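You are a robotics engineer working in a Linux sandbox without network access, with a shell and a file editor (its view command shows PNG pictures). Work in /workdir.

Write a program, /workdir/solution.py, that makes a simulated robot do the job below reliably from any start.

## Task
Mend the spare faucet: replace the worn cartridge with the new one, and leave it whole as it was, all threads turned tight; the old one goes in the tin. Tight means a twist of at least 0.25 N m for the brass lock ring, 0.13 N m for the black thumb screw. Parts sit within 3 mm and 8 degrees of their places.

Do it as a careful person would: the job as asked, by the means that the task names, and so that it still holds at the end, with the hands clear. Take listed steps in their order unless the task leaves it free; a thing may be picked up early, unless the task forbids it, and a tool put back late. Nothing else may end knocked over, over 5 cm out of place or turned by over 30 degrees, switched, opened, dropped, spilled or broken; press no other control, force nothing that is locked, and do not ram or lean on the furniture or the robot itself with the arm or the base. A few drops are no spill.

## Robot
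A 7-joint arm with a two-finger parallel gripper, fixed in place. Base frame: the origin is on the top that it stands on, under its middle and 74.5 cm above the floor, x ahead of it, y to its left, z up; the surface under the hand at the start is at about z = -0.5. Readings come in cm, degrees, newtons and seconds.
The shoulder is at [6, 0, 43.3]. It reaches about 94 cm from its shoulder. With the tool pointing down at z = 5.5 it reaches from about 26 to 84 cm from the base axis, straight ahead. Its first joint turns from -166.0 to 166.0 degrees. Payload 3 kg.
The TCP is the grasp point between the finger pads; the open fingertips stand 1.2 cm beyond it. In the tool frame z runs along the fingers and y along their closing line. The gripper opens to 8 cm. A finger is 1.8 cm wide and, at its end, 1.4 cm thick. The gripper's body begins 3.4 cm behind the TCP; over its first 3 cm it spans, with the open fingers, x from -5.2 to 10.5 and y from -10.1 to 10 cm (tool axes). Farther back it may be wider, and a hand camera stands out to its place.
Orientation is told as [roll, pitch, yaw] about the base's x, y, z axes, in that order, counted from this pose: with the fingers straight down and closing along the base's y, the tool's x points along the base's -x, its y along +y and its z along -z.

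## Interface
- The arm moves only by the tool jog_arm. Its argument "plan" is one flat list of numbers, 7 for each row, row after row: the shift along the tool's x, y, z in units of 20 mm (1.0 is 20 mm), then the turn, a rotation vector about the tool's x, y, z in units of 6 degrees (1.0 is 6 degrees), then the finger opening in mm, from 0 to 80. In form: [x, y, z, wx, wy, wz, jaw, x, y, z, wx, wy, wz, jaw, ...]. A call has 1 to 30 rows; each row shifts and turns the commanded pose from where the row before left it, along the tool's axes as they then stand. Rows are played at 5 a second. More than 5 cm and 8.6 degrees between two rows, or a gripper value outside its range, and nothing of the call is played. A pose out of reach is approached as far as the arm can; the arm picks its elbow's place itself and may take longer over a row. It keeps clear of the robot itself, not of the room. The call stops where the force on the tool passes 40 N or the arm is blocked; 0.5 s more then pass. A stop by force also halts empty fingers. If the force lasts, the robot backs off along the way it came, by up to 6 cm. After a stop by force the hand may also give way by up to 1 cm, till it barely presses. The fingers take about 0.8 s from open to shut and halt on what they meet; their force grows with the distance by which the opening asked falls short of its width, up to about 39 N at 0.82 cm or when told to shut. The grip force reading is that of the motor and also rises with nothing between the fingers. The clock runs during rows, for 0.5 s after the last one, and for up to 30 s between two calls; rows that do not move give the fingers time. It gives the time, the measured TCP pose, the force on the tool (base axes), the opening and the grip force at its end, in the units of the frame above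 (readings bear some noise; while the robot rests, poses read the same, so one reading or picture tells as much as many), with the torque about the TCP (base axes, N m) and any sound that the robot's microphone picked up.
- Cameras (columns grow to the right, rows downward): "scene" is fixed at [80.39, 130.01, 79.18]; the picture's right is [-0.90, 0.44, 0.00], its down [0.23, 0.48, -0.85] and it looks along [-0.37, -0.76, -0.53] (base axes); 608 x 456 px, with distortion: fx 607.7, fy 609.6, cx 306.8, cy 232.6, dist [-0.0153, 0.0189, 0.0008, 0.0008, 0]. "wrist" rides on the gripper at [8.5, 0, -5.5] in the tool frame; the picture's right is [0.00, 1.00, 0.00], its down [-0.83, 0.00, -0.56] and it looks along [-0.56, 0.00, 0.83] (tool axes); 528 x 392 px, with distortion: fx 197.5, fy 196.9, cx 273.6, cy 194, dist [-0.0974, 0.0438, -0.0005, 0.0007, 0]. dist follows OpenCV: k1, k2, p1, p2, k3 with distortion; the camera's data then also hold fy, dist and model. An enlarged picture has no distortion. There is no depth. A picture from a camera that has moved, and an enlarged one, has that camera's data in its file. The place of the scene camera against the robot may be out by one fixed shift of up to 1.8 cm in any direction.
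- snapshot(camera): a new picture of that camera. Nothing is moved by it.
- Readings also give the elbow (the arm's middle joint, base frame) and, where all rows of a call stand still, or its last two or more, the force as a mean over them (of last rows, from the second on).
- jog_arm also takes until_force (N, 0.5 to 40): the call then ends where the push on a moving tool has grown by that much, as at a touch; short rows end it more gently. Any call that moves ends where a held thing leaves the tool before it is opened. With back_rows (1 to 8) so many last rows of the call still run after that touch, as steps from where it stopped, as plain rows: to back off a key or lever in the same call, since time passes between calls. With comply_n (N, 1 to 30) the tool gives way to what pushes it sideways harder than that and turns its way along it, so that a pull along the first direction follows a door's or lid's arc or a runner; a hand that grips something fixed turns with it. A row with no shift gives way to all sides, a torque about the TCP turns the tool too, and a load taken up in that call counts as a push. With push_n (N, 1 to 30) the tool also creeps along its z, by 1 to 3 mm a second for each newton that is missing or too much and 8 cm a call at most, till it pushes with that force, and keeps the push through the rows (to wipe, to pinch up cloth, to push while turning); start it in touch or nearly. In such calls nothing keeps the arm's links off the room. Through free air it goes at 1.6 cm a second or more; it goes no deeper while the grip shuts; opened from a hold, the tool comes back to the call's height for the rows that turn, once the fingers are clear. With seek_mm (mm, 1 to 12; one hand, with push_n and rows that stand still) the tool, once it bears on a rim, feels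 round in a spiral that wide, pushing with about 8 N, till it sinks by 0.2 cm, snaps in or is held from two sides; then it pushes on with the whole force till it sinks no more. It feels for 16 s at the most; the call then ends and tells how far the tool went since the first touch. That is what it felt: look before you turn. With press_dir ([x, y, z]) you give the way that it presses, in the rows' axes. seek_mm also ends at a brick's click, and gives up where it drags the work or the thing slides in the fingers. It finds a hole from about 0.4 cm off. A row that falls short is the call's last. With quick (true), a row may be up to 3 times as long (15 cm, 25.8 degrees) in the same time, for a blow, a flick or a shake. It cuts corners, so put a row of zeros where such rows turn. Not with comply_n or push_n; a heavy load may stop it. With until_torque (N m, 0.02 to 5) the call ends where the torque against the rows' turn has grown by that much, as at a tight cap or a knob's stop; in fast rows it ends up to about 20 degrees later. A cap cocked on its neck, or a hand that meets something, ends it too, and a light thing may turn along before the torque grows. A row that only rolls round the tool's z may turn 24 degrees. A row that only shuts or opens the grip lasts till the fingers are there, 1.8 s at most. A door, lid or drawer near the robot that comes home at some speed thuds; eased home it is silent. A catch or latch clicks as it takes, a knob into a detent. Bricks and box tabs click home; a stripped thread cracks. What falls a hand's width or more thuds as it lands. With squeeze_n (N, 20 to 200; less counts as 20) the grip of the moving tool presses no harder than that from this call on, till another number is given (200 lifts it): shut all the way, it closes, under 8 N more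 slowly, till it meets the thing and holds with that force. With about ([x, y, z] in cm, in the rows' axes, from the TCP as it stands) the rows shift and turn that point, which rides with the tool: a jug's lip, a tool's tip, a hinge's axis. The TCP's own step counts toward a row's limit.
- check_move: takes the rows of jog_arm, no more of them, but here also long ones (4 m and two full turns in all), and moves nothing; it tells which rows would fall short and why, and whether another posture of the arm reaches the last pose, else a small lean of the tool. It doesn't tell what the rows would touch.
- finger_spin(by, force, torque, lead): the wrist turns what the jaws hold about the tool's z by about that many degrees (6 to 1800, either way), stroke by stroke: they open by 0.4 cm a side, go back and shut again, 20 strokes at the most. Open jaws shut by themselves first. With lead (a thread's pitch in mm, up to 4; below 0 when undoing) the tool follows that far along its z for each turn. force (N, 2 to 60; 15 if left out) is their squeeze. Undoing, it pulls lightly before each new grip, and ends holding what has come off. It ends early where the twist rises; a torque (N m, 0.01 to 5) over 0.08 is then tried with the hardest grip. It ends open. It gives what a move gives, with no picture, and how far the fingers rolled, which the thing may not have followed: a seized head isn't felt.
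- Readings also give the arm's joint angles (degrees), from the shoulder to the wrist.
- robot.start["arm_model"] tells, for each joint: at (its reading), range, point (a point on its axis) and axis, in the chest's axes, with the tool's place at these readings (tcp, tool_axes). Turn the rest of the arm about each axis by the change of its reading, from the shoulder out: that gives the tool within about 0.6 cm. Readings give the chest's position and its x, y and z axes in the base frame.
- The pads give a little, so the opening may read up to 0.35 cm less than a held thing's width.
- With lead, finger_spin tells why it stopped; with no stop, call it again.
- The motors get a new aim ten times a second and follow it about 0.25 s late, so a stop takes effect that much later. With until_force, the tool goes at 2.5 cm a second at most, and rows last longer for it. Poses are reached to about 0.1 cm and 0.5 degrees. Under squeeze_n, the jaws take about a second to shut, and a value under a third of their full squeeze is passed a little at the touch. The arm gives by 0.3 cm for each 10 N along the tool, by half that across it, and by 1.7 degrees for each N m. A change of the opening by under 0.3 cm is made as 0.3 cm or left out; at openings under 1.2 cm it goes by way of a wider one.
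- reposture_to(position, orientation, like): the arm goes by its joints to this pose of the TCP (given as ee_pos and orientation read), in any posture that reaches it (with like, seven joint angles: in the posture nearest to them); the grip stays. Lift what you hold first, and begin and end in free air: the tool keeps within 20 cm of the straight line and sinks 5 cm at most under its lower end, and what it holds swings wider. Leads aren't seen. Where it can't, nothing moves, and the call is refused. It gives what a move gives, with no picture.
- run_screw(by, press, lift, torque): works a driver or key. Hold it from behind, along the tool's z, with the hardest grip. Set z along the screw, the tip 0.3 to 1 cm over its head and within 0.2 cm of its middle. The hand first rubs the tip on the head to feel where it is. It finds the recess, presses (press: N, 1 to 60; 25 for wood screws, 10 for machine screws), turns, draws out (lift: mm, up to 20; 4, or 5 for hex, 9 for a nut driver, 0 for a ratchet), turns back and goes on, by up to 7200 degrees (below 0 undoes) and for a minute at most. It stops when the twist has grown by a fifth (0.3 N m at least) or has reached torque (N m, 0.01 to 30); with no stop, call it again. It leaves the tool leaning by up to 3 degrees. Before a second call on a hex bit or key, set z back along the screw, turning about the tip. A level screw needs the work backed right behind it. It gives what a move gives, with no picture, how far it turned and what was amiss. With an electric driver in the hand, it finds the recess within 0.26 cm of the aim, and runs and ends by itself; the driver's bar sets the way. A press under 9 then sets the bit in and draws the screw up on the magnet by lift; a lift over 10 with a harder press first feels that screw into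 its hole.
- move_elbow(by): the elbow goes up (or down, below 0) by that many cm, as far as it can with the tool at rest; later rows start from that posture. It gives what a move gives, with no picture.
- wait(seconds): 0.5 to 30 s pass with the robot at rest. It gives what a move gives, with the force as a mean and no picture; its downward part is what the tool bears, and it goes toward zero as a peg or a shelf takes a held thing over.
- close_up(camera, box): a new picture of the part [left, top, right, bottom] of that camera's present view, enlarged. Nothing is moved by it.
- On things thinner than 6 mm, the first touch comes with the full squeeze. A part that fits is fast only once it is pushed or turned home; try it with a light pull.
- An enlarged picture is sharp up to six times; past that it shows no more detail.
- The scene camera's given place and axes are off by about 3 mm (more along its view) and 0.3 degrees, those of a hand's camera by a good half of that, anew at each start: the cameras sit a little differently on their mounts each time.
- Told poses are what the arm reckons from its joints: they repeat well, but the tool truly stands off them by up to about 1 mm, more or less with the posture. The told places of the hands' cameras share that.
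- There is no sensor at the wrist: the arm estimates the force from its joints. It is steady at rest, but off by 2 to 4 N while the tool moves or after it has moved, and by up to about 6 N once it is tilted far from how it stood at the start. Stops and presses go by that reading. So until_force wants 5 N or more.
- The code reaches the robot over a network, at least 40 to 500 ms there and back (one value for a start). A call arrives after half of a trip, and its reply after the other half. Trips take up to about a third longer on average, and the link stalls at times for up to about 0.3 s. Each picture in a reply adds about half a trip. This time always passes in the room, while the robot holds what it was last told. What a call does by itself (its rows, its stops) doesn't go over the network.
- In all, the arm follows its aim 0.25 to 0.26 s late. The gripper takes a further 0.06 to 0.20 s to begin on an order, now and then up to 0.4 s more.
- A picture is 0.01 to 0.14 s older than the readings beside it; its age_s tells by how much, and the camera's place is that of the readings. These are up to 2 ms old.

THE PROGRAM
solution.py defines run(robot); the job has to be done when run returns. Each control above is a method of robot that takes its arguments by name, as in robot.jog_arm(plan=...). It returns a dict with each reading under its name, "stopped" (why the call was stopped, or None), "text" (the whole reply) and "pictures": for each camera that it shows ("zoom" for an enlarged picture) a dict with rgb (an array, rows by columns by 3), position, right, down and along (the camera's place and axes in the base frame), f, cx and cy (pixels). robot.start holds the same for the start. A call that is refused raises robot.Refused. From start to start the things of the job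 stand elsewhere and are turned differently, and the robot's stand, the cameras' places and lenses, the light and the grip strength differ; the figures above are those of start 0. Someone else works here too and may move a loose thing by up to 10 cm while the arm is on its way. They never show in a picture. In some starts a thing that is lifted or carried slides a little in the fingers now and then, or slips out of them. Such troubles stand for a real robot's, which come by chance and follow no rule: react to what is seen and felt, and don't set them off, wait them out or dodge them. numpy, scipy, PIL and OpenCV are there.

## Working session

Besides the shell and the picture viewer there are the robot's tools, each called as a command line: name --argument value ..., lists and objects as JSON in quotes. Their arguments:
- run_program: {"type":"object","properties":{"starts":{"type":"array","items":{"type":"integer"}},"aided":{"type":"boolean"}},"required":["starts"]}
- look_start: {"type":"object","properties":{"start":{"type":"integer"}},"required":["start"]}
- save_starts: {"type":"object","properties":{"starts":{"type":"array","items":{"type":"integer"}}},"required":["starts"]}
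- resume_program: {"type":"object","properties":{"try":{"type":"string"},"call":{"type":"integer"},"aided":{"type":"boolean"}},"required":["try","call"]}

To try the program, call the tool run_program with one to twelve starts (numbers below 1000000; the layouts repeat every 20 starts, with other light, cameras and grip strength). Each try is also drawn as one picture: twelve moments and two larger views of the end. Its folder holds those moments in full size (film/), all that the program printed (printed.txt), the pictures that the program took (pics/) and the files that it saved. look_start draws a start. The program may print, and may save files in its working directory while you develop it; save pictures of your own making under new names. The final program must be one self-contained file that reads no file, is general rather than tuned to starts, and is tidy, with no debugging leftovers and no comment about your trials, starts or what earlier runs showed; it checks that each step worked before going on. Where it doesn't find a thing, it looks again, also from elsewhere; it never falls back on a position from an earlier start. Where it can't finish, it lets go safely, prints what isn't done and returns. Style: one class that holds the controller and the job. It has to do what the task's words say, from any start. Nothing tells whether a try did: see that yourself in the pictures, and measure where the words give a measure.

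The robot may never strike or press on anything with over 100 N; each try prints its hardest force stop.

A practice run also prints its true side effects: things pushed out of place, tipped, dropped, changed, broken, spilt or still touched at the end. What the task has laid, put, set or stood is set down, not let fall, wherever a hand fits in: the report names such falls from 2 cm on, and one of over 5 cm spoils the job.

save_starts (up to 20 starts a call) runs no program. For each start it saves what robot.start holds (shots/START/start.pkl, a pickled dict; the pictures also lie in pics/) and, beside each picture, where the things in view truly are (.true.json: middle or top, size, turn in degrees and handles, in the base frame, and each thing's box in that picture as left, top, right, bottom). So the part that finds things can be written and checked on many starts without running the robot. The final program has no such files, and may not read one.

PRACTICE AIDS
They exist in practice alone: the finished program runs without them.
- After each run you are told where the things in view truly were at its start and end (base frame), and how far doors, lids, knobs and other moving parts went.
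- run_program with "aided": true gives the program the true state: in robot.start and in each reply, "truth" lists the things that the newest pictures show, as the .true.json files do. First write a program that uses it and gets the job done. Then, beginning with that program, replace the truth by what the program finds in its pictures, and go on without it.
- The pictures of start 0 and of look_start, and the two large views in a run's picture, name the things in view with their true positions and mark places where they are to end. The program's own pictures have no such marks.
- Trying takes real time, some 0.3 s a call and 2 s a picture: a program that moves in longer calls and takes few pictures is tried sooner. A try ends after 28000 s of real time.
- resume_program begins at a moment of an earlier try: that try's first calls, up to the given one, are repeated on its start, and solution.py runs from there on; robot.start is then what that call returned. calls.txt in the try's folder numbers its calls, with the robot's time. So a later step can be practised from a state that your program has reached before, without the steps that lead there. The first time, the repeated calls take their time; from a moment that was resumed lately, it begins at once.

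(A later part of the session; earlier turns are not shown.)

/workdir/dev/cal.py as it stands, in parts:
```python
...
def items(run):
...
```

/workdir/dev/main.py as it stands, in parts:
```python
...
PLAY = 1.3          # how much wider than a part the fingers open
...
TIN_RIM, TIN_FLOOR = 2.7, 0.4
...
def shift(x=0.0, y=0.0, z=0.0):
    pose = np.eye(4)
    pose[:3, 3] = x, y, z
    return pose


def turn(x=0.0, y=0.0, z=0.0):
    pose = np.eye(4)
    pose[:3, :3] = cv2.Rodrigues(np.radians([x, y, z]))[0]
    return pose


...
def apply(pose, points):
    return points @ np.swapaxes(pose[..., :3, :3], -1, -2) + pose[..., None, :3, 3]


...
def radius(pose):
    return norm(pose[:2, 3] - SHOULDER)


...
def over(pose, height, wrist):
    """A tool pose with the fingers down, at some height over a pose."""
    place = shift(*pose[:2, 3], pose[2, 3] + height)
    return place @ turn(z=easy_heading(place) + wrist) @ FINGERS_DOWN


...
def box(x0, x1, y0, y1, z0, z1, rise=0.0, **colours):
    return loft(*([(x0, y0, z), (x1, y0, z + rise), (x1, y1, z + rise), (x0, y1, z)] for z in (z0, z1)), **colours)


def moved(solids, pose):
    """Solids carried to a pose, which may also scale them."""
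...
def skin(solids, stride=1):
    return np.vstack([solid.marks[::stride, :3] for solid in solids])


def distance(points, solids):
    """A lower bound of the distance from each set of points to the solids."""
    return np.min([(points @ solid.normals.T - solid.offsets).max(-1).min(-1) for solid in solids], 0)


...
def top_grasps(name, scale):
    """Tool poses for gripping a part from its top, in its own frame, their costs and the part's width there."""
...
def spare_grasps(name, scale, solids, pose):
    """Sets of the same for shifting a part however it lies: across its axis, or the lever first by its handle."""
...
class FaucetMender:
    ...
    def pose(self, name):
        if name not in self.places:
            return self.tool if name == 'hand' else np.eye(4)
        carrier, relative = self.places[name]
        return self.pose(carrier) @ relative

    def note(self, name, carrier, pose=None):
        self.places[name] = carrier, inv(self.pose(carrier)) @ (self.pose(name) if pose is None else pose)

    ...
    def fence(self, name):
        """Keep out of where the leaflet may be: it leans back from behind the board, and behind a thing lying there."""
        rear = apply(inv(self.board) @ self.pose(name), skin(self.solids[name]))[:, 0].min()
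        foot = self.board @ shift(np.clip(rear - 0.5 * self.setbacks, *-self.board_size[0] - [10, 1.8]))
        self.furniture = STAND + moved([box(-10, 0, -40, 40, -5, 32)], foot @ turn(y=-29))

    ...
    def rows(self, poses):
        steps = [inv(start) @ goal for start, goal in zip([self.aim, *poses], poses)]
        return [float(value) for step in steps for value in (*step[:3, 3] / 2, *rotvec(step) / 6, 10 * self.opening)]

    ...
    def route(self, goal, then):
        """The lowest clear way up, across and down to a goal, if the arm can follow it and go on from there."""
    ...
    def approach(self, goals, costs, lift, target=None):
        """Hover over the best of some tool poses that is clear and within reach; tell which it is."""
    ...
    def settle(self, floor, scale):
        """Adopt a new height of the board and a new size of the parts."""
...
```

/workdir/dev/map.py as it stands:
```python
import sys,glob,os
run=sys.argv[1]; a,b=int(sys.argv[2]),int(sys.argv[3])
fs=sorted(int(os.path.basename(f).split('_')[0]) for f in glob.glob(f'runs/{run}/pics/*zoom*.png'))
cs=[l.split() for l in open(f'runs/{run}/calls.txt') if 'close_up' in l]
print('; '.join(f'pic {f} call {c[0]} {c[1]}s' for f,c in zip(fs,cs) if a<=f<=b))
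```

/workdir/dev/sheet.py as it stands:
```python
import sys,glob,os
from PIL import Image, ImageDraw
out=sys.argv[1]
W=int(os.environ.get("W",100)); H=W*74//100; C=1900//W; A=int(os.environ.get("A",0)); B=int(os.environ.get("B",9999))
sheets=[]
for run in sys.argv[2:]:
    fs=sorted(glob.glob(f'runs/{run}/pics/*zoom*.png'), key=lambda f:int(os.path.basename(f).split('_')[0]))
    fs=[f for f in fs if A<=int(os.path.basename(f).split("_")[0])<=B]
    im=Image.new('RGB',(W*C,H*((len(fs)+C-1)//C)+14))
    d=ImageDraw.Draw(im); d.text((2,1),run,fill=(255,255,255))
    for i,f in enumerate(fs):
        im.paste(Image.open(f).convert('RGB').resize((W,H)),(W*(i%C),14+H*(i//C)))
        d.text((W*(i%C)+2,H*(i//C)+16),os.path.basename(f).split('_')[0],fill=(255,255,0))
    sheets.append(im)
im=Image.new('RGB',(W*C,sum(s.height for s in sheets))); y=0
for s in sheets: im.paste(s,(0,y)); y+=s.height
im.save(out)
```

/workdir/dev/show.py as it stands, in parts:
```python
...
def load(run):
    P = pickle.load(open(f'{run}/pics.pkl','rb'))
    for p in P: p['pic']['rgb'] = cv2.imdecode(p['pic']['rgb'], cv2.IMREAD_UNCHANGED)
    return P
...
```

run_program --starts '[182,183,184,185,186,187,188,189,190,191,192,193]'

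```text
start 182: the program ran to its end; ended at 1434 s after 743 calls; force stops 0; side effects: none; picture: runs/089_start182/film.png
truly, at the start (base frame, cm): new cartridge middle [51.4, 17.1, 3.8], turned 82.0 degrees; tap lever middle [54.6, 31.7, 13.1], turned -141.0 degrees; chrome dome middle [56.6, 29.2, 10.3], turned -141.0 degrees; black thumb screw middle [56.6, 29.2, 13.6], turned -141.0 degrees; scrap top [67.7, 49.6, 0.8], turned -141.0 degrees; tap leaflet middle [69.7, 10.2, 13.1], turned -140.0 degrees; spare faucet middle [54.7, 31.6, 5.2], turned -141.0 degrees; tap parts board middle [53.4, 33.3, 0.0], turned -141.0 degrees
truly, at the end (base frame, cm): tap lever middle [54.8, 31.6, 13.1], turned -142.0 degrees; chrome dome middle [56.7, 29.1, 10.3], turned -137.0 degrees; black thumb screw middle [56.7, 29.1, 13.6], turned -51.0 degrees; worn cartridge middle [66.1, 48.4, 4.2], turned -141.0 degrees; scrap top [67.7, 49.6, 0.8], turned -141.0 degrees; spare faucet middle [54.8, 31.5, 5.2], turned -142.0 degrees; tap parts board middle [53.4, 33.3, 0.0], turned -141.0 degrees; tap leaflet middle [69.7, 10.2, 13.1], turned -140.0 degrees; tin middle [67.7, 49.6, 1.8], turned -141.0 degrees
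The faucet is mended.

start 183: the program ran to its end; ended at 1117 s after 739 calls; force stops 0; side effects: none; picture: runs/089_start183/film.png
truly, at the start (base frame, cm): new cartridge middle [25.8, 16.5, 3.7], turned -78.0 degrees; tap lever middle [43.5, 32.7, 13.3], turned -141.0 degrees; chrome dome middle [45.5, 30.2, 10.4], turned -141.0 degrees; black thumb screw middle [45.5, 30.2, 13.8], turned -36.0 degrees; scrap top [55.4, 50.1, 0.7], turned -141.0 degrees
truly, at the end (base frame, cm): tap lever middle [43.5, 32.6, 13.3], turned -140.0 degrees; chrome dome middle [45.5, 30.1, 10.4], turned -137.0 degrees; black thumb screw middle [45.5, 30.1, 13.8], turned -8.0 degrees; worn cartridge middle [55.2, 49.8, 4.1], turned -97.0 degrees; scrap top [55.4, 50.0, 0.7], turned -141.0 degrees; spare faucet middle [43.6, 32.5, 5.2], turned -141.0 degrees; tap parts board middle [42.2, 34.3, -0.2], turned -141.0 degrees; tap leaflet middle [58.8, 7.6, 12.7], turned -131.0 degrees; tin middle [55.4, 50.0, 1.6], turned -141.0 degrees
The faucet is mended.

start 184: the program ran to its end; ended at 1122 s after 633 calls; force stops 0; side effects: none; picture: runs/089_start184/film.png
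truly, at the start (base frame, cm): new cartridge middle [32.4, 30.0, 4.1], turned -84.0 degrees; tap lever middle [42.3, 45.1, 13.4], turned -128.0 degrees; chrome dome middle [44.8, 43.1, 10.7], turned -128.0 degrees; black thumb screw middle [44.8, 43.1, 14.1], turned -108.0 degrees; scrap top [50.3, 64.8, 1.1], turned -128.0 degrees; spare faucet middle [42.4, 45.0, 5.6], turned -128.0 degrees; tap parts board middle [40.7, 46.3, 0.3], turned -128.0 degrees
truly, at the end (base frame, cm): tap lever middle [42.3, 45.2, 13.5], turned -131.0 degrees; chrome dome middle [44.7, 43.0, 10.7], turned -129.0 degrees; black thumb screw middle [44.7, 43.0, 14.0], turned -123.0 degrees; worn cartridge middle [48.8, 62.9, 4.6], turned -83.0 degrees; scrap top [50.3, 64.8, 1.1], turned -128.0 degrees; spare faucet middle [42.4, 45.0, 5.6], turned -130.0 degrees; tap parts board middle [40.7, 46.3, 0.3], turned -128.0 degrees; tap leaflet middle [64.8, 29.3, 13.9], turned -129.0 degrees; tin middle [50.3, 64.8, 2.0], turned -128.0 degrees
The faucet is mended.

start 185: the program ran to its end; ended at 1052 s after 630 calls; force stops 1, the hardest at 40 N; side effects: none; picture: runs/089_start185/film.png
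truly, at the start (base frame, cm): new cartridge middle [28.8, 1.2, 3.9], turned -175.0 degrees; tap lever middle [51.8, 4.6, 13.8], turned -176.0 degrees; chrome dome middle [52.0, 1.2, 10.9], turned -176.0 degrees; black thumb screw middle [52.0, 1.2, 14.5], turned 177.0 degrees; scrap top [71.6, 11.8, 0.6], turned -176.0 degrees; spare faucet middle [51.8, 4.5, 5.4], turned -176.0 degrees; tap leaflet middle [55.1, -26.1, 13.3], turned -165.0 degrees; tap parts board middle [51.6, 6.6, -0.2], turned -176.0 degrees
truly, at the end (base frame, cm): new cartridge middle [52.0, 1.3, 10.3], turned -176.0 degrees; tap lever middle [35.7, 12.8, 1.7], turned -132.0 degrees; brass lock ring middle [49.1, 11.4, 1.1], turned 64.0 degrees; chrome dome middle [59.7, 16.3, 1.7], turned 140.0 degrees; black thumb screw middle [38.3, 10.5, 2.2], turned 65.0 degrees; worn cartridge middle [71.5, 11.6, 4.3], turned -135.0 degrees; scrap top [71.6, 11.8, 0.6], turned -176.0 degrees; spare faucet middle [51.8, 4.5, 5.4], turned -176.0 degrees; tap parts board middle [51.6, 6.7, -0.2], turned -176.0 degrees; tin middle [71.6, 11.8, 1.5], turned -176.0 degrees; tap leaflet middle [55.1, -26.1, 13.3], turned -165.0 degrees
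Not done (no clear way within reach): fit and tighten the lock ring; fit the dome; fit the lever; fit and tighten the thumb screw

start 186: the program ran to its end; ended at 1114 s after 721 calls; force stops 0; side effects: none; picture: runs/089_start186/film.png
truly, at the start (base frame, cm): new cartridge middle [30.3, 30.7, 3.3], turned 91.0 degrees; tap lever middle [35.4, 40.3, 12.5], turned -125.0 degrees; chrome dome middle [38.0, 38.4, 9.8], turned -125.0 degrees; black thumb screw middle [38.0, 38.4, 13.2], turned 169.0 degrees; scrap top [42.5, 60.8, 0.3], turned -125.0 degrees; spare faucet middle [35.6, 40.2, 4.7], turned -125.0 degrees; tap leaflet middle [57.7, 21.1, 11.8], turned -127.0 degrees; tap parts board middle [33.7, 41.5, -0.5], turned -125.0 degrees
truly, at the end (base frame, cm): tap lever middle [35.4, 40.2, 12.6], turned -125.0 degrees; chrome dome middle [38.0, 38.4, 9.8], turned -121.0 degrees; black thumb screw middle [38.0, 38.4, 13.1], turned -147.0 degrees; worn cartridge middle [42.5, 60.8, 3.7], turned -78.0 degrees; scrap top [42.5, 60.8, 0.3], turned -125.0 degrees; spare faucet middle [35.6, 40.2, 4.7], turned -126.0 degrees; tap parts board middle [33.7, 41.5, -0.5], turned -125.0 degrees; tap leaflet middle [57.7, 21.1, 11.8], turned -127.0 degrees; tin middle [42.5, 60.8, 1.2], turned -125.0 degrees
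The faucet is mended.

start 187: the program ran to its end; ended at 1275 s after 699 calls; force stops 0; side effects: none; picture: runs/089_start187/film.png
truly, at the start (base frame, cm): new cartridge middle [42.2, 12.8, 4.3], turned 106.0 degrees; tap lever middle [50.6, 25.5, 13.9], turned -143.0 degrees; chrome dome middle [52.6, 22.9, 11.1], turned -143.0 degrees; black thumb screw middle [52.6, 22.9, 14.6], turned 8.0 degrees; scrap top [63.1, 42.0, 1.2], turned -143.0 degrees; spare faucet middle [50.7, 25.4, 5.8], turned -143.0 degrees; tap parts board middle [49.4, 27.1, 0.3], turned -143.0 degrees
truly, at the end (base frame, cm): tap lever middle [50.6, 25.4, 14.0], turned -142.0 degrees; chrome dome middle [52.6, 22.8, 11.1], turned -149.0 degrees; black thumb screw middle [52.6, 22.8, 14.5], turned -20.0 degrees; worn cartridge middle [63.2, 42.1, 4.7], turned -100.0 degrees; scrap top [63.2, 42.0, 1.2], turned -143.0 degrees; spare faucet middle [50.8, 25.3, 5.8], turned -144.0 degrees; tap parts board middle [49.5, 27.1, 0.3], turned -143.0 degrees; tap leaflet middle [67.6, 2.4, 13.1], turned -155.0 degrees; tin middle [63.2, 42.0, 2.0], turned -143.0 degrees
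The faucet is mended.

start 188: the program ran to its end; ended at 1527 s after 864 calls; force stops 0; side effects: none; picture: runs/089_start188/film.png
truly, at the start (base frame, cm): new cartridge middle [33.9, 27.0, 4.3], turned 116.0 degrees; tap lever middle [48.2, 40.5, 14.2], turned -139.0 degrees; chrome dome middle [50.4, 38.0, 11.2], turned -139.0 degrees; black thumb screw middle [50.4, 38.0, 14.7], turned -139.0 degrees; scrap top [59.7, 58.6, 1.1], turned -139.0 degrees; spare faucet middle [48.3, 40.4, 5.8], turned -139.0 degrees; tap parts board middle [46.8, 42.1, 0.2], turned -139.0 degrees
truly, at the end (base frame, cm): tap lever middle [48.3, 40.5, 14.2], turned -140.0 degrees; chrome dome middle [50.4, 37.9, 11.2], turned -159.0 degrees; black thumb screw middle [50.4, 37.9, 14.7], turned -16.0 degrees; worn cartridge middle [58.2, 57.2, 4.7], turned -94.0 degrees; scrap top [59.7, 58.5, 1.1], turned -139.0 degrees; spare faucet middle [48.3, 40.3, 5.8], turned -139.0 degrees; tap parts board middle [46.8, 42.0, 0.2], turned -139.0 degrees; tap leaflet middle [65.3, 21.0, 12.9], turned -139.0 degrees; tin middle [59.7, 58.5, 2.1], turned -139.0 degrees
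The faucet is mended.

start 189: the program ran to its end; ended at 1109 s after 729 calls; force stops 0; side effects: none; picture: runs/089_start189/film.png
truly, at the start (base frame, cm): new cartridge middle [28.6, -1.7, 3.9], turned 163.0 degrees; tap lever middle [46.3, 8.6, 13.2], turned -169.0 degrees; chrome dome middle [46.8, 5.5, 10.3], turned -169.0 degrees; black thumb screw middle [46.8, 5.5, 13.7], turned -169.0 degrees; scrap top [65.0, 17.8, 0.8], turned -169.0 degrees; tap parts board middle [45.9, 10.5, 0.0], turned -169.0 degrees; spare faucet middle [46.3, 8.4, 5.3], turned -169.0 degrees
truly, at the end (base frame, cm): tap lever middle [46.2, 8.3, 13.2], turned -168.0 degrees; chrome dome middle [46.8, 5.2, 10.3], turned -171.0 degrees; black thumb screw middle [46.8, 5.2, 13.7], turned -87.0 degrees; worn cartridge middle [65.0, 17.7, 4.2], turned -124.0 degrees; scrap top [65.1, 17.9, 0.8], turned -169.0 degrees; spare faucet middle [46.3, 8.2, 5.3], turned -171.0 degrees; tap parts board middle [45.9, 10.5, 0.0], turned -169.0 degrees; tap leaflet middle [47.9, -19.5, 13.0], turned -172.0 degrees; tin middle [65.1, 17.9, 1.7], turned -169.0 degrees
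The faucet is mended.

start 190: the program ran to its end; ended at 1089 s after 648 calls; force stops 0; side effects: none; picture: runs/089_start190/film.png
truly, at the start (base frame, cm): new cartridge middle [11.0, 34.8, 3.6], turned -148.0 degrees; tap lever middle [8.9, 48.4, 13.5], turned -102.0 degrees; chrome dome middle [12.3, 47.7, 10.6], turned -102.0 degrees; black thumb screw middle [12.3, 47.7, 14.2], turned -110.0 degrees; scrap top [7.5, 70.6, 0.4], turned -102.0 degrees; spare faucet middle [9.1, 48.3, 5.1], turned -102.0 degrees; tap leaflet middle [32.7, 36.3, 12.5], turned -104.0 degrees; tap parts board middle [6.9, 48.8, -0.5], turned -102.0 degrees
truly, at the end (base frame, cm): tap lever middle [8.8, 48.4, 13.6], turned -100.0 degrees; chrome dome middle [12.2, 47.7, 10.6], turned -42.0 degrees; black thumb screw middle [12.2, 47.7, 14.2], turned -43.0 degrees; worn cartridge middle [7.4, 70.8, 4.0], turned -146.0 degrees; scrap top [7.4, 70.6, 0.4], turned -102.0 degrees; spare faucet middle [9.1, 48.4, 5.1], turned -102.0 degrees; tap parts board middle [6.9, 48.8, -0.5], turned -102.0 degrees; tap leaflet middle [32.7, 36.3, 12.5], turned -104.0 degrees; tin middle [7.4, 70.6, 1.3], turned -102.0 degrees
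The faucet is mended.

start 191: the program ran to its end; ended at 1223 s after 612 calls; force stops 0; side effects: none; picture: runs/089_start191/film.png
truly, at the start (base frame, cm): new cartridge middle [43.1, 17.2, 3.7], turned 125.0 degrees; tap lever middle [47.4, 28.9, 13.3], turned -142.0 degrees; chrome dome middle [49.4, 26.3, 10.5], turned -142.0 degrees; black thumb screw middle [49.4, 26.3, 14.0], turned -85.0 degrees; scrap top [59.9, 45.7, 0.5], turned -142.0 degrees; spare faucet middle [47.5, 28.7, 5.2], turned -142.0 degrees; tap leaflet middle [68.0, 4.6, 12.8], turned -140.0 degrees
truly, at the end (base frame, cm): tap lever middle [47.5, 29.0, 13.4], turned -143.0 degrees; chrome dome middle [49.5, 26.3, 10.5], turned -143.0 degrees; black thumb screw middle [49.5, 26.3, 13.9], turned -107.0 degrees; worn cartridge middle [59.8, 45.7, 4.1], turned -97.0 degrees; scrap top [60.0, 45.7, 0.5], turned -142.0 degrees; spare faucet middle [47.6, 28.8, 5.2], turned -143.0 degrees; tap parts board middle [46.3, 30.4, -0.3], turned -142.0 degrees; tin middle [60.0, 45.7, 1.4], turned -142.0 degrees; tap leaflet middle [68.0, 4.6, 12.8], turned -140.0 degrees
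The faucet is mended.

start 192: the program ran to its end; ended at 1496 s after 943 calls; force stops 1, the hardest at 40 N; side effects: none; picture: runs/089_start192/film.png
truly, at the start (base frame, cm): new cartridge middle [17.0, 26.5, 3.7], turned -163.0 degrees; tap lever middle [16.2, 44.2, 13.0], turned -101.0 degrees; chrome dome middle [19.4, 43.6, 10.2], turned -101.0 degrees; black thumb screw middle [19.4, 43.6, 13.7], turned -38.0 degrees; scrap top [14.3, 65.0, 0.6], turned -101.0 degrees; spare faucet middle [16.4, 44.2, 5.1], turned -101.0 degrees; tap parts board middle [14.2, 44.6, -0.2], turned -101.0 degrees; tin middle [14.3, 65.0, 1.5], turned -101.0 degrees
truly, at the end (base frame, cm): tap lever middle [16.3, 44.4, 13.1], turned -103.0 degrees; chrome dome middle [19.4, 43.6, 10.2], turned -101.0 degrees; black thumb screw middle [19.4, 43.6, 13.6], turned 64.0 degrees; worn cartridge middle [14.3, 65.0, 4.1], turned -56.0 degrees; scrap top [14.3, 65.0, 0.6], turned -101.0 degrees; spare faucet middle [16.4, 44.2, 5.1], turned -102.0 degrees; tap parts board middle [14.2, 44.7, -0.2], turned -101.0 degrees; tap leaflet middle [40.1, 34.8, 12.4], turned -97.0 degrees; tin middle [14.3, 65.0, 1.5], turned -101.0 degrees
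The faucet is mended.

start 193: the program ran to its end; ended at 990 s after 618 calls; force stops 0; side effects: none; picture: runs/089_start193/film.png
truly, at the start (base frame, cm): new cartridge middle [32.0, 13.5, 3.9], turned -140.0 degrees; tap lever middle [42.6, 27.5, 13.3], turned -142.0 degrees; chrome dome middle [44.6, 24.9, 10.5], turned -142.0 degrees; black thumb screw middle [44.6, 24.9, 14.0], turned -70.0 degrees; scrap top [55.6, 45.1, 0.8], turned -142.0 degrees; spare faucet middle [42.7, 27.3, 5.3], turned -142.0 degrees
truly, at the end (base frame, cm): tap lever middle [42.5, 27.2, 13.4], turned -138.0 degrees; chrome dome middle [44.6, 24.8, 10.5], turned -143.0 degrees; black thumb screw middle [44.6, 24.8, 13.9], turned -125.0 degrees; worn cartridge middle [55.7, 45.0, 4.3], turned -96.0 degrees; scrap top [55.6, 45.1, 0.8], turned -142.0 degrees; spare faucet middle [42.8, 27.3, 5.3], turned -143.0 degrees; tap parts board middle [41.4, 29.1, -0.1], turned -142.0 degrees; tap leaflet middle [53.3, 1.8, 13.4], turned -137.0 degrees; tin middle [55.6, 45.1, 1.8], turned -142.0 degrees
The faucet is mended.
```

```bash
cd /workdir; W=158 A=330 python3 dev/sheet.py /tmp/s185.png 089_start185; python3 dev/map.py 089_start185 330 900; for s in $(seq 182 193); do echo -n "$s:$(grep -c close_up runs/089_start$s/calls.txt) "; done
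```

```text
pic 335 call 293 526.9s; pic 345 call 302 539.4s; pic 351 call 308 547.2s; pic 358 call 315 556.2s; pic 359 call 316 557.4s; pic 361 call 318 559.1s; pic 387 call 342 600.0s; pic 391 call 346 605.6s; pic 395 call 350 611.1s; pic 399 call 354 616.6s; pic 404 call 359 623.4s; pic 410 call 364 630.5s; pic 414 call 368 636.1s; pic 418 call 372 646.3s; pic 423 call 377 653.9s; pic 427 call 381 659.9s; pic 433 call 386 665.4s; pic 437 call 390 670.8s; pic 441 call 394 676.3s; pic 455 call 407 708.0s; pic 459 call 411 713.5s; pic 463 call 415 718.9s; pic 467 call 419 723.9s; pic 472 call 424 730.7s; pic 478 call 429 737.4s; pic 482 call 433 744.8s; pic 487 call 438 751.9s; pic 492 call 443 758.7s; pic 496 call 447 764.1s; pic 500 call 451 769.6s; pic 506 call 456 776.4s; pic 515 call 465 796.6s; pic 519 call 469 802.1s; pic 523 call 473 807.5s; pic 527 call 477 812.5s; pic 532 call 481 818.0s; pic 537 call 486 824.8s; pic 541 call 490 831.7s; pic 546 call 495 838.5s; pic 551 call 500 845.3s; pic 555 call 504 850.7s; pic 559 call 508 856.2s; pic 565 call 513 863.1s; pic 574 call 522 883.1s; pic 578 call 526 888.6s; pic 582 call 530 894.0s; pic 586 call 534 899.0s; pic 590 call 538 904.4s; pic 596 call 543 911.3s; pic 600 call 547 918.2s; pic 604 call 551 923.7s; pic 609 call 556 930.6s; pic 613 call 560 936.2s; pic 617 call 564 941.7s; pic 621 call 568 947.1s; pic 631 call 577 967.6s; pic 635 call 581 973.0s; pic 639 call 585 978.5s; pic 643 call 589 983.4s; pic 647 call 593 988.9s; pic 651 call 597 994.4s; pic 656 call 602 1002.6s; pic 661 call 606 1008.1s; pic 667 call 612 1016.2s; pic 671 call 616 1021.7s; pic 675 call 620 1027.2s; pic 680 call 625 1034.0s
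182:72 183:72 184:69 185:112 186:69 187:75 188:92 189:69 190:72 191:69 192:69 193:69 
```

View /tmp/s185.png

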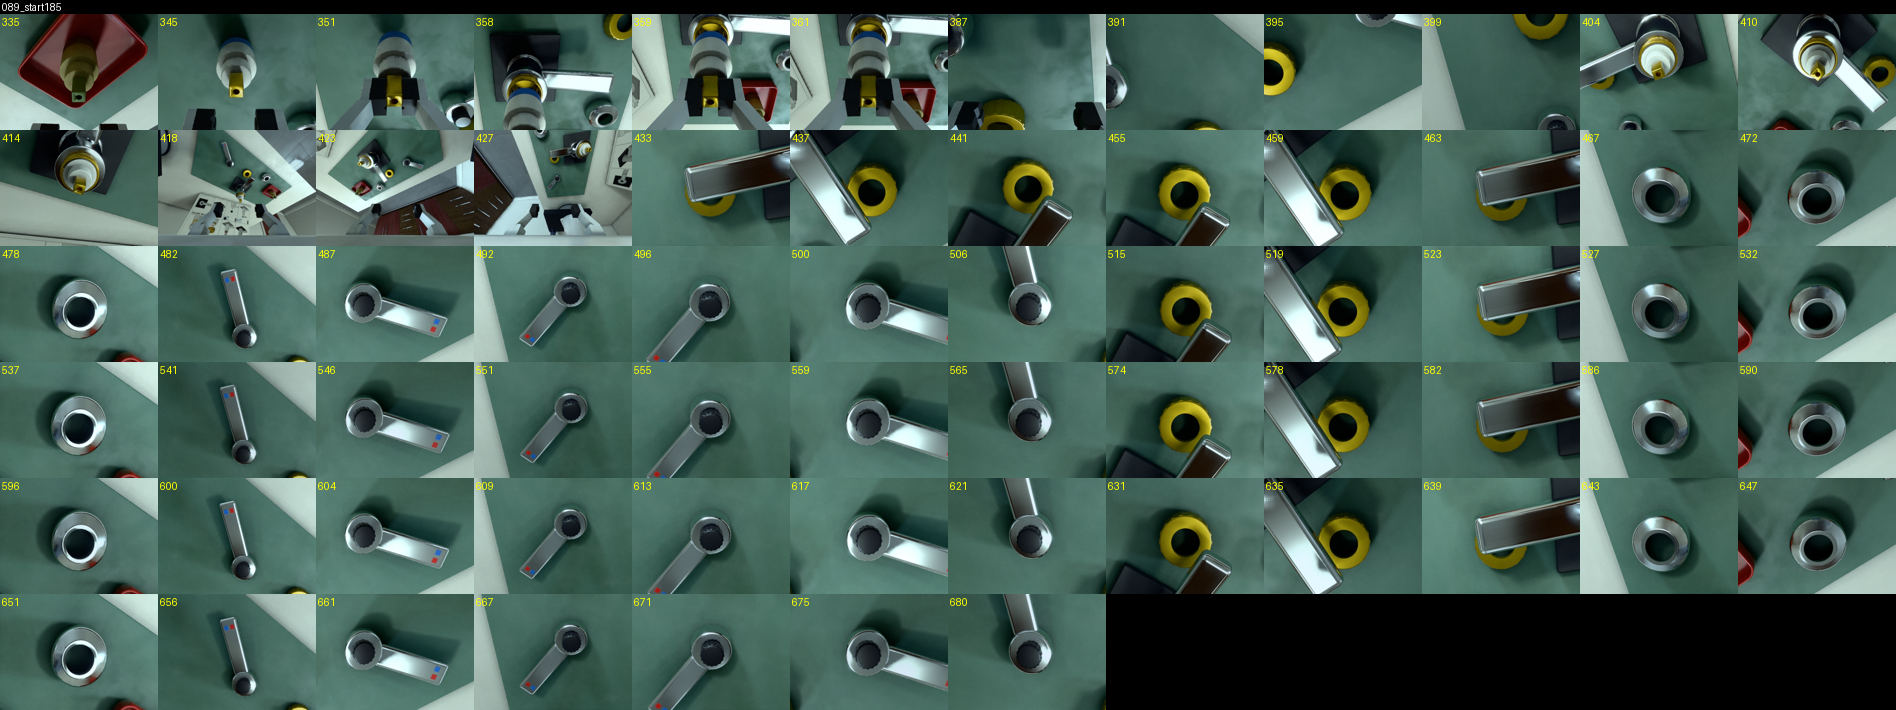

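```bash
cd /workdir; ls dev; grep -l "def drag" dev/*.py runs/*/solution.py | sed -n '1p;$p'; f=$(grep -l "def drag" runs/*/solution.py | tail -1); [ -n "$f" ] && awk '/    def drag/{p=1} p&&/    def take/{exit} p' $f; grep -H "DRAG" $(grep -l "def drag" runs/*/solution.py | sed 's/solution.py/log.txt/') | cut -c1-110 | head -40; sed -n 120,160p dev/harness.py; cat dev/x146.py
```

```text
base.py
bench.py
bev.py
cal.pkl
cal.py
cases.pkl
cases_old.pkl
collect.py
core.py
core0.py
creep.py
dims.py
e1.py
e2.py
e3.py
ed.py
el.pkl
el.py
f.sh
fk.py
harness.py
hv.py
lay.py
lg.sh
main.py
main_030.py
main_038.py
main_042.py
main_049.py
main_051.py
main_053.py
main_055.py
main_064.py
main_070.py
main_079.py
main_084.py
map.py
mk.py
off.py
peek.py
probe.py
probe2.py
probe3.py
probe4.py
probe5.py
probe6.py
probe7.py
s2.sh
seeks.py
sheet.py
show.py
sim.py
snap.py
t1.py
t10.py
t2.py
t3.py
t4.pkl
t4.py
t46.py
t5.py
t6.py
t7.py
t8.py
t9.py
t_ring.py
thin.py
v1.py
v2.py
x1.py
x10.py
x11.py
x119.py
x146.py
x2.py
x3.py
x4.py
x46.py
x5.py
x52.py
x6.py
x7.py
x8.py
x9.py
runs/044_start10/solution.py
runs/048_start83/solution.py
    def drag(self, name):
        """Slide a loose part that the hand cannot get round into the open, under the fingertips."""
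        points = apply(self.pose(name), skin(self.solids[name]))
        if self.places[name][0] != 'room' or self.in_tin(points.mean(0)[:2]):
            raise LookupError(f'the hand cannot get at the {name} part')
        pieces = [apply(self.pose(name), skin([solid])) for solid in self.solids[name][:4]]
        tops = [shift(*piece.mean(0)[:2], piece[:, 2].max()) for piece in pieces]
        goals = [over(top, 0, wrist) @ turn(y=lean) @ shift(z=-TIP)
                 for top, wrist, lean in product(tops, range(-135, 136, 15), (0, 30, -30))]
        costs = [4 * spacing(goal, shift(*points.mean(0))) + 60 * goal[2, 2] for goal in goals]
        self.fingers(1.0)
        goal = goals[self.approach(goals, costs, 1.5, name)]
        others = self.shape('room', [name]) + self.furniture

        def merit(way):
            gaps = np.minimum(distance(apply(way, points), others), 3 * self.clearance(way @ goal, name))
            return gaps.min() + gaps.mean() + 3 * self.on_board(apply(way, points)[..., :2], 1).mean()

        ways = [np.array([shift(*step * turn(z=yaw)[:2, 0]) for step in range(1, 7)]) for yaw in range(0, 360, 20)]
        way = max(ways, key=merit)[-1]
        self.go(shift(z=-1) @ goal, 0.8, 7)
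        self.rise(-0.2)
        self.go(way @ self.aim, 2.0, 15)
        self.rise(3)
        self.note(name, 'room', way @ self.pose(name))
        self.find(name)

runs/044_start10/log.txt:351 730s DRAG worn [ 5.13 -8.22  1.77]
runs/044_start10/log.txt:399 828s DRAG to [ 5.12 -8.22  1.75]
runs/044_start10/log.txt:401 843s DRAG worn [ 5.12 -8.22  1.75]
runs/044_start10/log.txt:449 943s DRAG to [ 5.11 -8.24  1.77]
runs/044_start10/log.txt:451 957s DRAG worn [ 5.11 -8.24  1.77]
runs/044_start10/log.txt:498 1055s DRAG to [ 5.1  -8.24  1.77]
runs/044_start10/log.txt:500 1069s DRAG worn [ 5.1  -8.24  1.77]
runs/044_start10/log.txt:547 1168s DRAG to [ 5.04 -8.25  1.77]
runs/044_start10/log.txt:549 1182s DRAG worn [ 5.04 -8.25  1.77]
runs/044_start10/log.txt:597 1282s DRAG to [ 4.88 -8.38  1.77]
runs/044_start10/log.txt:599 1296s DRAG worn [ 4.88 -8.38  1.77]
runs/044_start10/log.txt:649 1400s DRAG to [ 4.87 -8.36  1.77]
runs/044_start10/log.txt:651 1414s DRAG worn [ 4.87 -8.36  1.77]
runs/044_start10/log.txt:700 1516s DRAG to [ 4.88 -8.36  1.75]
runs/044_start10/log.txt:745 1615s DRAG worn [ 4.87 -8.38  1.78]
runs/044_start10/log.txt:791 1709s DRAG to [ 4.85 -8.37  1.76]
runs/044_start10/log.txt:793 1724s DRAG worn [ 4.85 -8.37  1.76]
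runs/044_start10/log.txt:840 1822s DRAG to [ 4.81 -8.43  1.77]
runs/044_start10/log.txt:842 1836s DRAG worn [ 4.81 -8.43  1.77]
runs/044_start10/log.txt:889 1933s DRAG to [ 4.78 -8.44  1.76]
runs/044_start10/log.txt:891 1948s DRAG worn [ 4.78 -8.44  1.76]
runs/044_start10/log.txt:938 2045s DRAG to [ 4.77 -8.42  1.77]
runs/044_start10/log.txt:940 2058s DRAG worn [ 4.77 -8.42  1.77]
runs/044_start10/log.txt:988 2157s DRAG to [ 5.02 -8.88  1.76]
runs/044_start10/log.txt:990 2171s DRAG worn [ 5.02 -8.88  1.76]
runs/044_start10/log.txt:1036 2265s DRAG to [ 5.01 -8.87  1.76]
runs/044_start10/log.txt:1038 2278s DRAG worn [ 5.01 -8.87  1.76]
runs/044_start10/log.txt:1086 2376s DRAG to [ 5.   -8.89  1.75]
runs/044_start12/log.txt:418 761s DRAG new [-0.27 15.84  1.69]
runs/044_start12/log.txt:464 844s DRAG to [-0.26 15.79  1.69]
runs/044_start12/log.txt:466 857s DRAG new [-0.26 15.79  1.69]
runs/044_start12/log.txt:513 946s DRAG to [-0.29 15.78  1.71]
runs/044_start12/log.txt:515 960s DRAG new [-0.29 15.78  1.71]
runs/044_start12/log.txt:577 1076s DRAG to [-0.31 15.7   1.69]
runs/044_start12/log.txt:579 1090s DRAG new [-0.31 15.7   1.69]
runs/044_start12/log.txt:625 1172s DRAG to [-0.33 15.66  1.71]
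runs/044_start12/log.txt:627 1185s DRAG new [-0.33 15.66  1.71]
runs/044_start12/log.txt:673 1272s DRAG to [-0.29 15.57  1.69]
runs/045_start10/log.txt:364 746s DRAG worn [ 6.87 -8.18  1.7 ]
runs/045_start10/log.txt:411 844s DRAG to [ 6.86 -8.16  1.7 ]
        if key == CONFIG.get('stop'): raise Done()
        if key in CONFIG: CONFIG[key](self)
        def logged(*a):
            try: step(*a)
            except self.troubles as e:
                self.log('!! SETBACK', e, [f.name for f in traceback.extract_tb(e.__traceback__)][1:], self.state['joint angles']); raise
        return super().attempt(logged, *a)
    def verdict(self):
        T = self.T
        if not all(n in T for n in PARTS): return
        f = T['faucet']; z0 = f['foot_top_z'][0]
        self.log('END', {n: (round(T[n]['foot_top_z'][0] - z0 - (PARTS[n].seat + 11.93 * (n == 'screw')) * float(self.scale), 2), T[n]['tilt']) for n in PARTS if n != 'worn'},
                 'lever yaw', T['lever']['yaw'] - f['yaw'], 'new yaw', (T['new']['yaw'] - f['yaw'] + 45) % 90 - 45, 'worn', T['worn']['c'] - T['tin']['c'], 'faucet', f['yaw'] - self.yaw0 if hasattr(self, 'yaw0') else '')
def run(robot):
    p = Proxy(robot)
    if 'resume' in CONFIG:
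        j = Dev.__new__(Dev); j.robot = p; j.troubles = RuntimeError, LookupError, robot.Refused; j.setbacks, j.dice = 0, np.random.default_rng(0); j.threaded = set(); j.skip, blob = CONFIG['resume']; j.restore(pickle.loads(zlib.decompress(base64.b64decode(blob)))); j.read(robot.wait(seconds=0.5)); p.n = CONFIG['call'] + 1
    else: j = Dev(p); j.skip = None
    j.T = {}; j.elbows = []; j.states = {}; p.job = j; j.absorb('', {}, robot.start)
    if 'faucet' in j.T: j.yaw0 = j.T['faucet']['yaw']
    try: j.mend()
    except Done: pass
    except Exception: j.log('CRASH', traceback.format_exc())
    finally:
        j.verdict(); pickle.dump(JOINTS, open('joints.pkl', 'wb')); pickle.dump(PICS, open('pics.pkl', 'wb')); pickle.dump(j.states, open('states.pkl', 'wb'))
CONFIG = {}
CONFIG['resume'] = 'fasten screw', CONFIG['resume'][1]
def _set(j):
    j.threaded = {'ring'}; j.opening = 0.6; j.aim = j.tool
    j.note('new', 'faucet', j.seat('new')); j.note('lever', 'faucet', j.seat('lever'))
    j.note('worn', 'room', j.pose('tin') @ shift(z=TIN_FLOOR)); j.note('screw', 'lost', j.seat('screw'))
    j.places['faucet'][1][2, 3] = j.floor
CONFIG['fasten screw'] = _set
CONFIG['call'] = 553; CONFIG['most'] = 1900grep: runs/046_start23/log.txt: No such file or directory
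```

```bash
cd /workdir; nproc; cat dev/lay.py | head -20; ls shots | tr '\n' ' '; python3 - <<'E'
import json,glob
f=sorted(glob.glob('shots/5/pics/*.true.json'))
print(f); print(str(json.load(open(f[0])))[:900])
E
cat dev/fk.py | head -50
```

```text
2
import json,pickle,numpy as np
from scipy.spatial.transform import Rotation as Rot
from scipy.optimize import least_squares
for i in range(20):
    T={}
    for c in ('scene','wrist'):
        for t in json.load(open(f'shots/{i}/pics/000_{c}.true.json'))['things']: T[t['name']]=t
    A=np.array(T['chrome dome']['centre'][:2]); u=T['scrap']['yaw']+180; a=np.radians(u); M=np.array([[np.cos(a),np.sin(a)],[-np.sin(a),np.cos(a)]])
    f=lambda p:np.round(M@(np.array(p[:2])-A),1)
    r=lambda p:round(float(np.hypot(p[0]-6,p[1])),1)
    C=T['new cartridge']['centre']
    print(i,'u',u,'az-u',round(np.degrees(np.arctan2(A[1],A[0]-6))-u),'rA',r(A),'cart',f(C),r(C),'plate gap',round(float(np.hypot(max(0,C[0]-14.5),max(0,C[1]-21))),1),'tin',f(T['scrap']['top']),r(T['scrap']['top']),'corner',f([14.5,21]),'board',f(T['tap parts board']['centre']) if 'tap parts board' in T else '', 'leaf',(f(T['tap leaflet']['centre']),T['tap leaflet']['size']) if 'tap leaflet' in T else '')
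m=pickle.load(open('shots/0/start.pkl','rb'))['arm_model']
at=np.array(m['at']);pt=np.array(m['point'])+[0,0,43.31];ax=np.array(m['axis']);rg=np.array(m['range'])
def fk(q):
    R=np.array(m['tool_axes']).T;p=np.array(m['tcp'])+[0,0,43.31]
    for j in range(6,-1,-1):
        Q=Rot.from_rotvec(ax[j]*(q[j]-at[j]),degrees=True).as_matrix();R=Q@R;p=pt[j]+Q@(p-pt[j])
    return p,R
for z in (1.5,7,12,17,20,25):
0 1 10 11 12 13 14 15 16 17 18 19 2 20 21 22 23 24 25 26 27 28 29 3 30 31 32 33 34 35 36 37 38 39 4 40 41 42 43 44 45 46 47 48 49 5 50 51 52 53 54 55 56 57 58 59 6 7 8 9 ['shots/5/pics/000_scene.true.json', 'shots/5/pics/000_wrist.true.json']
{'time_s': 0.0, 'things': [{'name': 'new cartridge', 'centre': [28.8, 1.2, 3.9], 'size': [3.4, 3.4, 7.3], 'yaw': -175.0, 'tilt': 0, 'foot_top_z': [0.2, 7.6], 'box': [413, 200, 436, 223]}, {'name': 'tap lever', 'centre': [51.8, 4.6, 13.8], 'size': [3.8, 10.6, 2.8], 'yaw': -176.0, 'tilt': 3, 'foot_top_z': [12.1, 15.4], 'box': [288, 178, 311, 241]}, {'name': 'chrome dome', 'centre': [52.0, 1.2, 10.9], 'size': [5.4, 5.4, 2.9], 'yaw': -176.0, 'tilt': 0, 'foot_top_z': [9.4, 12.3], 'box': [284, 179, 315, 210]}, {'name': 'black thumb screw', 'centre': [52.0, 1.2, 14.5], 'size': [2.2, 2.2, 2.5], 'yaw': 177.0, 'tilt': 0, 'foot_top_z': [13.3, 15.8], 'box': [292, 181, 306, 195]}, {'name': 'scrap', 'top': [71.6, 11.8, 0.6], 'size': [10.4, 7.8], 'yaw': -176.0}, {'name': 'tap parts board', 'centre': [51.6, 6.6, -0.2], 'size': [60.4, 28.8, 0.8], 'yaw': -176.0, 'tilt': 0, 'foot_top_z': [-0.6, 0.2], 'box'
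import pickle,numpy as np
from scipy.spatial.transform import Rotation as R
M=pickle.load(open('/workdir/shots/29/start.pkl','rb'))['arm_model']
def fk(q):
    T=np.eye(4)
    for a,p,ax,qq in zip(M['at'],M['point'],M['axis'],q):
        r=R.from_rotvec(np.radians(qq-a)*np.array(ax)/np.linalg.norm(ax)).as_matrix(); G=np.eye(4); G[:3,:3]=r; G[:3,3]=np.array(p)-r@p; T=T@G
    E=np.eye(4); E[:3,:3]=np.array(M['tool_axes']).T; E[:3,3]=M['tcp']; T=T@E; T[2,3]+=43.3; return T
def err(T,G): return np.r_[G[:3,3]-T[:3,3],R.from_matrix(G[:3,:3]@T[:3,:3].T).as_rotvec(degrees=True)]
def ik(G,q):
    q=np.array(q,float)
    for _ in range(50):
        T=fk(q); J=np.array([err(T,fk(q+1e-3*d))/1e-3 for d in np.eye(7)]).T; q+=0.5*np.linalg.pinv(J)@err(T,G)
    return q
if __name__=='__main__':
    np.set_printoptions(suppress=True,precision=1,linewidth=200)
    for q in ([75.3, 13.6, -62.4, 151.9, 30.2, 24.7, 63.5],[89.6, -49.1, -66.6, 142.7, -47.2, 69.8, -119.6],[31.4, 32.9, -34.1, 99.2, 16.3, 51.3, -55.0],[52.3, -9.0, -38.7, 153.3, -10.0, 34.4, 72.4],[30,60,-30,60,30,60,0]):
        q=np.array(q,float);G=fk(q)
        for k in range(4):
            d=np.clip(q[2],-15,15); q2=ik(G,q+d*np.array([1,0,-1,0,0,0,0])); e=err(G,fk((q+q2)/2)); print(q2,e[:3].round(2).tolist(),e[3:]); q=q2
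        print()
```

```bash
cd /workdir; cat > dev/cover.py <<'E'
import sys, json, pickle, importlib.util, numpy as np, time
from types import SimpleNamespace
spec = importlib.util.spec_from_file_location('m', sys.argv[1]); m = importlib.util.module_from_spec(spec); spec.loader.exec_module(m)
globals().update({k: v for k, v in vars(m).items() if not k.startswith('__')})
class Got(BaseException): pass
class Job(FaucetMender):
    def reachable(self, stops): return True
    def fingers(self, opening, squeeze=200): self.opening = min(opening, 8); self.state['width'] = self.opening
    def travel(self, goal, then=()): return self.route(goal, then) is not None
def make(i):
    T = {}
    for c in ('scene', 'wrist'):
        for k in (0, 20, 40):
            for t in json.load(open(f'shots/{i + k}/pics/000_{c}.true.json'))['things']: T[t['name']] = t
    j = Job(SimpleNamespace(start=pickle.load(open(f'shots/{i}/start.pkl', 'rb')), Refused=KeyError))
    A = T['chrome dome']['centre']; u = T['scrap']['yaw'] + 270
    j.settle(0.3, T['chrome dome']['size'][0] / 5.14)
    j.board = shift(*T['tap parts board']['centre'][:2], 0.3) @ turn(z=u); j.board_size = np.sort(T['tap parts board']['size'][:2]) / 2
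    j.note('faucet', 'room', shift(*A[:2], 0.3) @ turn(z=u))
    j.tin_size = np.array([4.2, 5.5]); j.solids['tin'] = [box(-4.2, 4.2, -5.5, 5.5, 0, TIN_RIM)]; j.note('tin', 'room', shift(*T['scrap']['top'][:2], 0.3) @ turn(z=u))
    for n in ('worn', 'dome', 'lever', 'ring'): j.note(n, 'lost')
    j.aim = j.tool = over(j.pose('faucet'), 27, 0)
    return j
def can(j, name, grasps):
    goals, costs, width = grasps; j.fingers(width + PLAY); p = j.pose(name)
    try: j.approach([p @ g for g in goals], costs, 3.5, name); return True
    except LookupError: return False
if __name__ == '__main__':
  for name in sys.argv[2].split(','):
    maps = []
    for i in map(int, sys.argv[3].split(',')):
        j = make(i); F = j.pose('faucet'); rows = [f'{name} L{i} r{radius(F):.0f}'.ljust(15)]
        for x in np.arange(15, -8, -1.5):
            row = ''
            for y in np.arange(10.5, -10.6, -1.5):
                j.note(name, 'room', F @ shift(x, y)); j.fence(name)
                if distance(apply(j.pose(name), skin(j.solids[name])), moved(j.solids['faucet'], F)) < 0: row += ' '; continue
                row += '.' if can(j, name, top_grasps(name, j.scale)) else 's' if any(can(j, name, g) for g in spare_grasps(name, j.scale, j.solids[name], j.pose(name))) else '#'
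            rows.append(row)
        maps.append(rows)
    for r in zip(*maps): print('  |  '.join(r))
E
(time python3 dev/cover.py dev/main.py ring 9,5,0,10,14,8 > /tmp/c1.txt) 2>&1 | grep real & python3 dev/cover.py dev/main.py dome 9,5,0,10,14,8 > /tmp/c2.txt; wait; cat /tmp/c1.txt /tmp/c2.txt
```

```text
real	2m46.714s
ring L9 r41      |  ring L5 r46      |  ring L0 r45      |  ring L10 r48     |  ring L14 r54     |  ring L8 r58    
...............  |  ...............  |  ...............  |  ...............  |  ...............  |  ...............
...............  |  ...............  |  ...............  |  ...............  |  ...............  |  ...............
...............  |  ...............  |  ...............  |  ...............  |  ...............  |  ...............
.....###.......  |  .....###.......  |  .....###.......  |  .....###.......  |  ......##.......  |  .....s##.......
....####.......  |  ....#####......  |  ....#####......  |  ....#####......  |  ....####.......  |  ....#####......
....#######....  |  ...         ...  |  ...         ...  |  ...         ...  |  ....######.....  |  ...         ...
...         ...  |  ..           ..  |  ..           ..  |  ..           ..  |  ..           ..  |  ..           ..
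..           ..  |  ..           ..  |  ..           ..  |  ..           ..  |  ..           ..  |  ..           ..
..           ..  |  ..           ..  |  ..           ..  |  ..           ..  |  ..           ..  |  ..           ..
..           ..  |  ..           ..  |  ..           ..  |  ..           ..  |  ..           ..  |  ..           ..
..           ..  |  ..           ..  |  ..           ..  |  ..           ..  |  ..           ..  |  ..           ..
..           ..  |  ..           ..  |  ..           ..  |  ..           ..  |  ..           ..  |  ..           ..
..           ..  |  ..           ..  |  ..           ..  |  ..           ..  |  ..           ..  |  ..           ..
..           ..  |  .#           ..  |  ..           ..  |  .s           ..  |  ..           ..  |  ..           ..
...         ...  |  ..           ..  |  ..           ..  |  ..           ..  |  ...         ...  |  ..           ..
.....#####.....  |  ...         ...  |  ...         ...  |  ...         ...  |  .....s####.....  |  ...         ...
dome L9 r41      |  dome L5 r46      |  dome L0 r45      |  dome L10 r48     |  dome L14 r54     |  dome L8 r58    
...............  |  ...............  |  ...............  |  ...............  |  ...............  |  ...............
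...............  |  ...............  |  ...............  |  ...............  |  ...............  |  ...............
...............  |  ...............  |  ...............  |  ...............  |  ...............  |  ...............
.....#.........  |  .....###.......  |  .....##........  |  .....###.......  |  .....##........  |  .....s#........
....####.......  |  ....#######....  |  ....#####......  |  ....#####......  |  ....####.......  |  ....######.....
...         ...  |  ..           ..  |  ...         ...  |  ..           ..  |  ...         ...  |  ...         ...
..           ..  |  ..           ..  |  ..           ..  |  ..           ..  |  ..           ..  |  ..           ..
..           ..  |  ..           ..  |  ..           ..  |  ..           ..  |  ..           ..  |  ..           ..
..           ..  |  ..           ..  |  ..           ..  |  ..           ..  |  ..           ..  |  ..           ..
..           ..  |  ..           ..  |  ..           ..  |  ..           ..  |  ..           ..  |  ..           ..
..           ..  |  ..           ..  |  ..           ..  |  ..           ..  |  ..           ..  |  ..           ..
..           ..  |  ..           ..  |  ..           ..  |  ..           ..  |  ..           ..  |  ..           ..
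..           ..  |  ..           ..  |  ..           ..  |  ..           ..  |  ..           ..  |  ..           ..
..           ..  |  ..           ..  |  ..           ..  |  ..           ..  |  ..           ..  |  ..           ..
..           ..  |  ..           ..  |  ..           ..  |  ..           ..  |  ..           ..  |  ..           ..
....       ....  |  ..           ..  |  ...         ...  |  ..           ..  |  ...         ...  |  ...         ...
```

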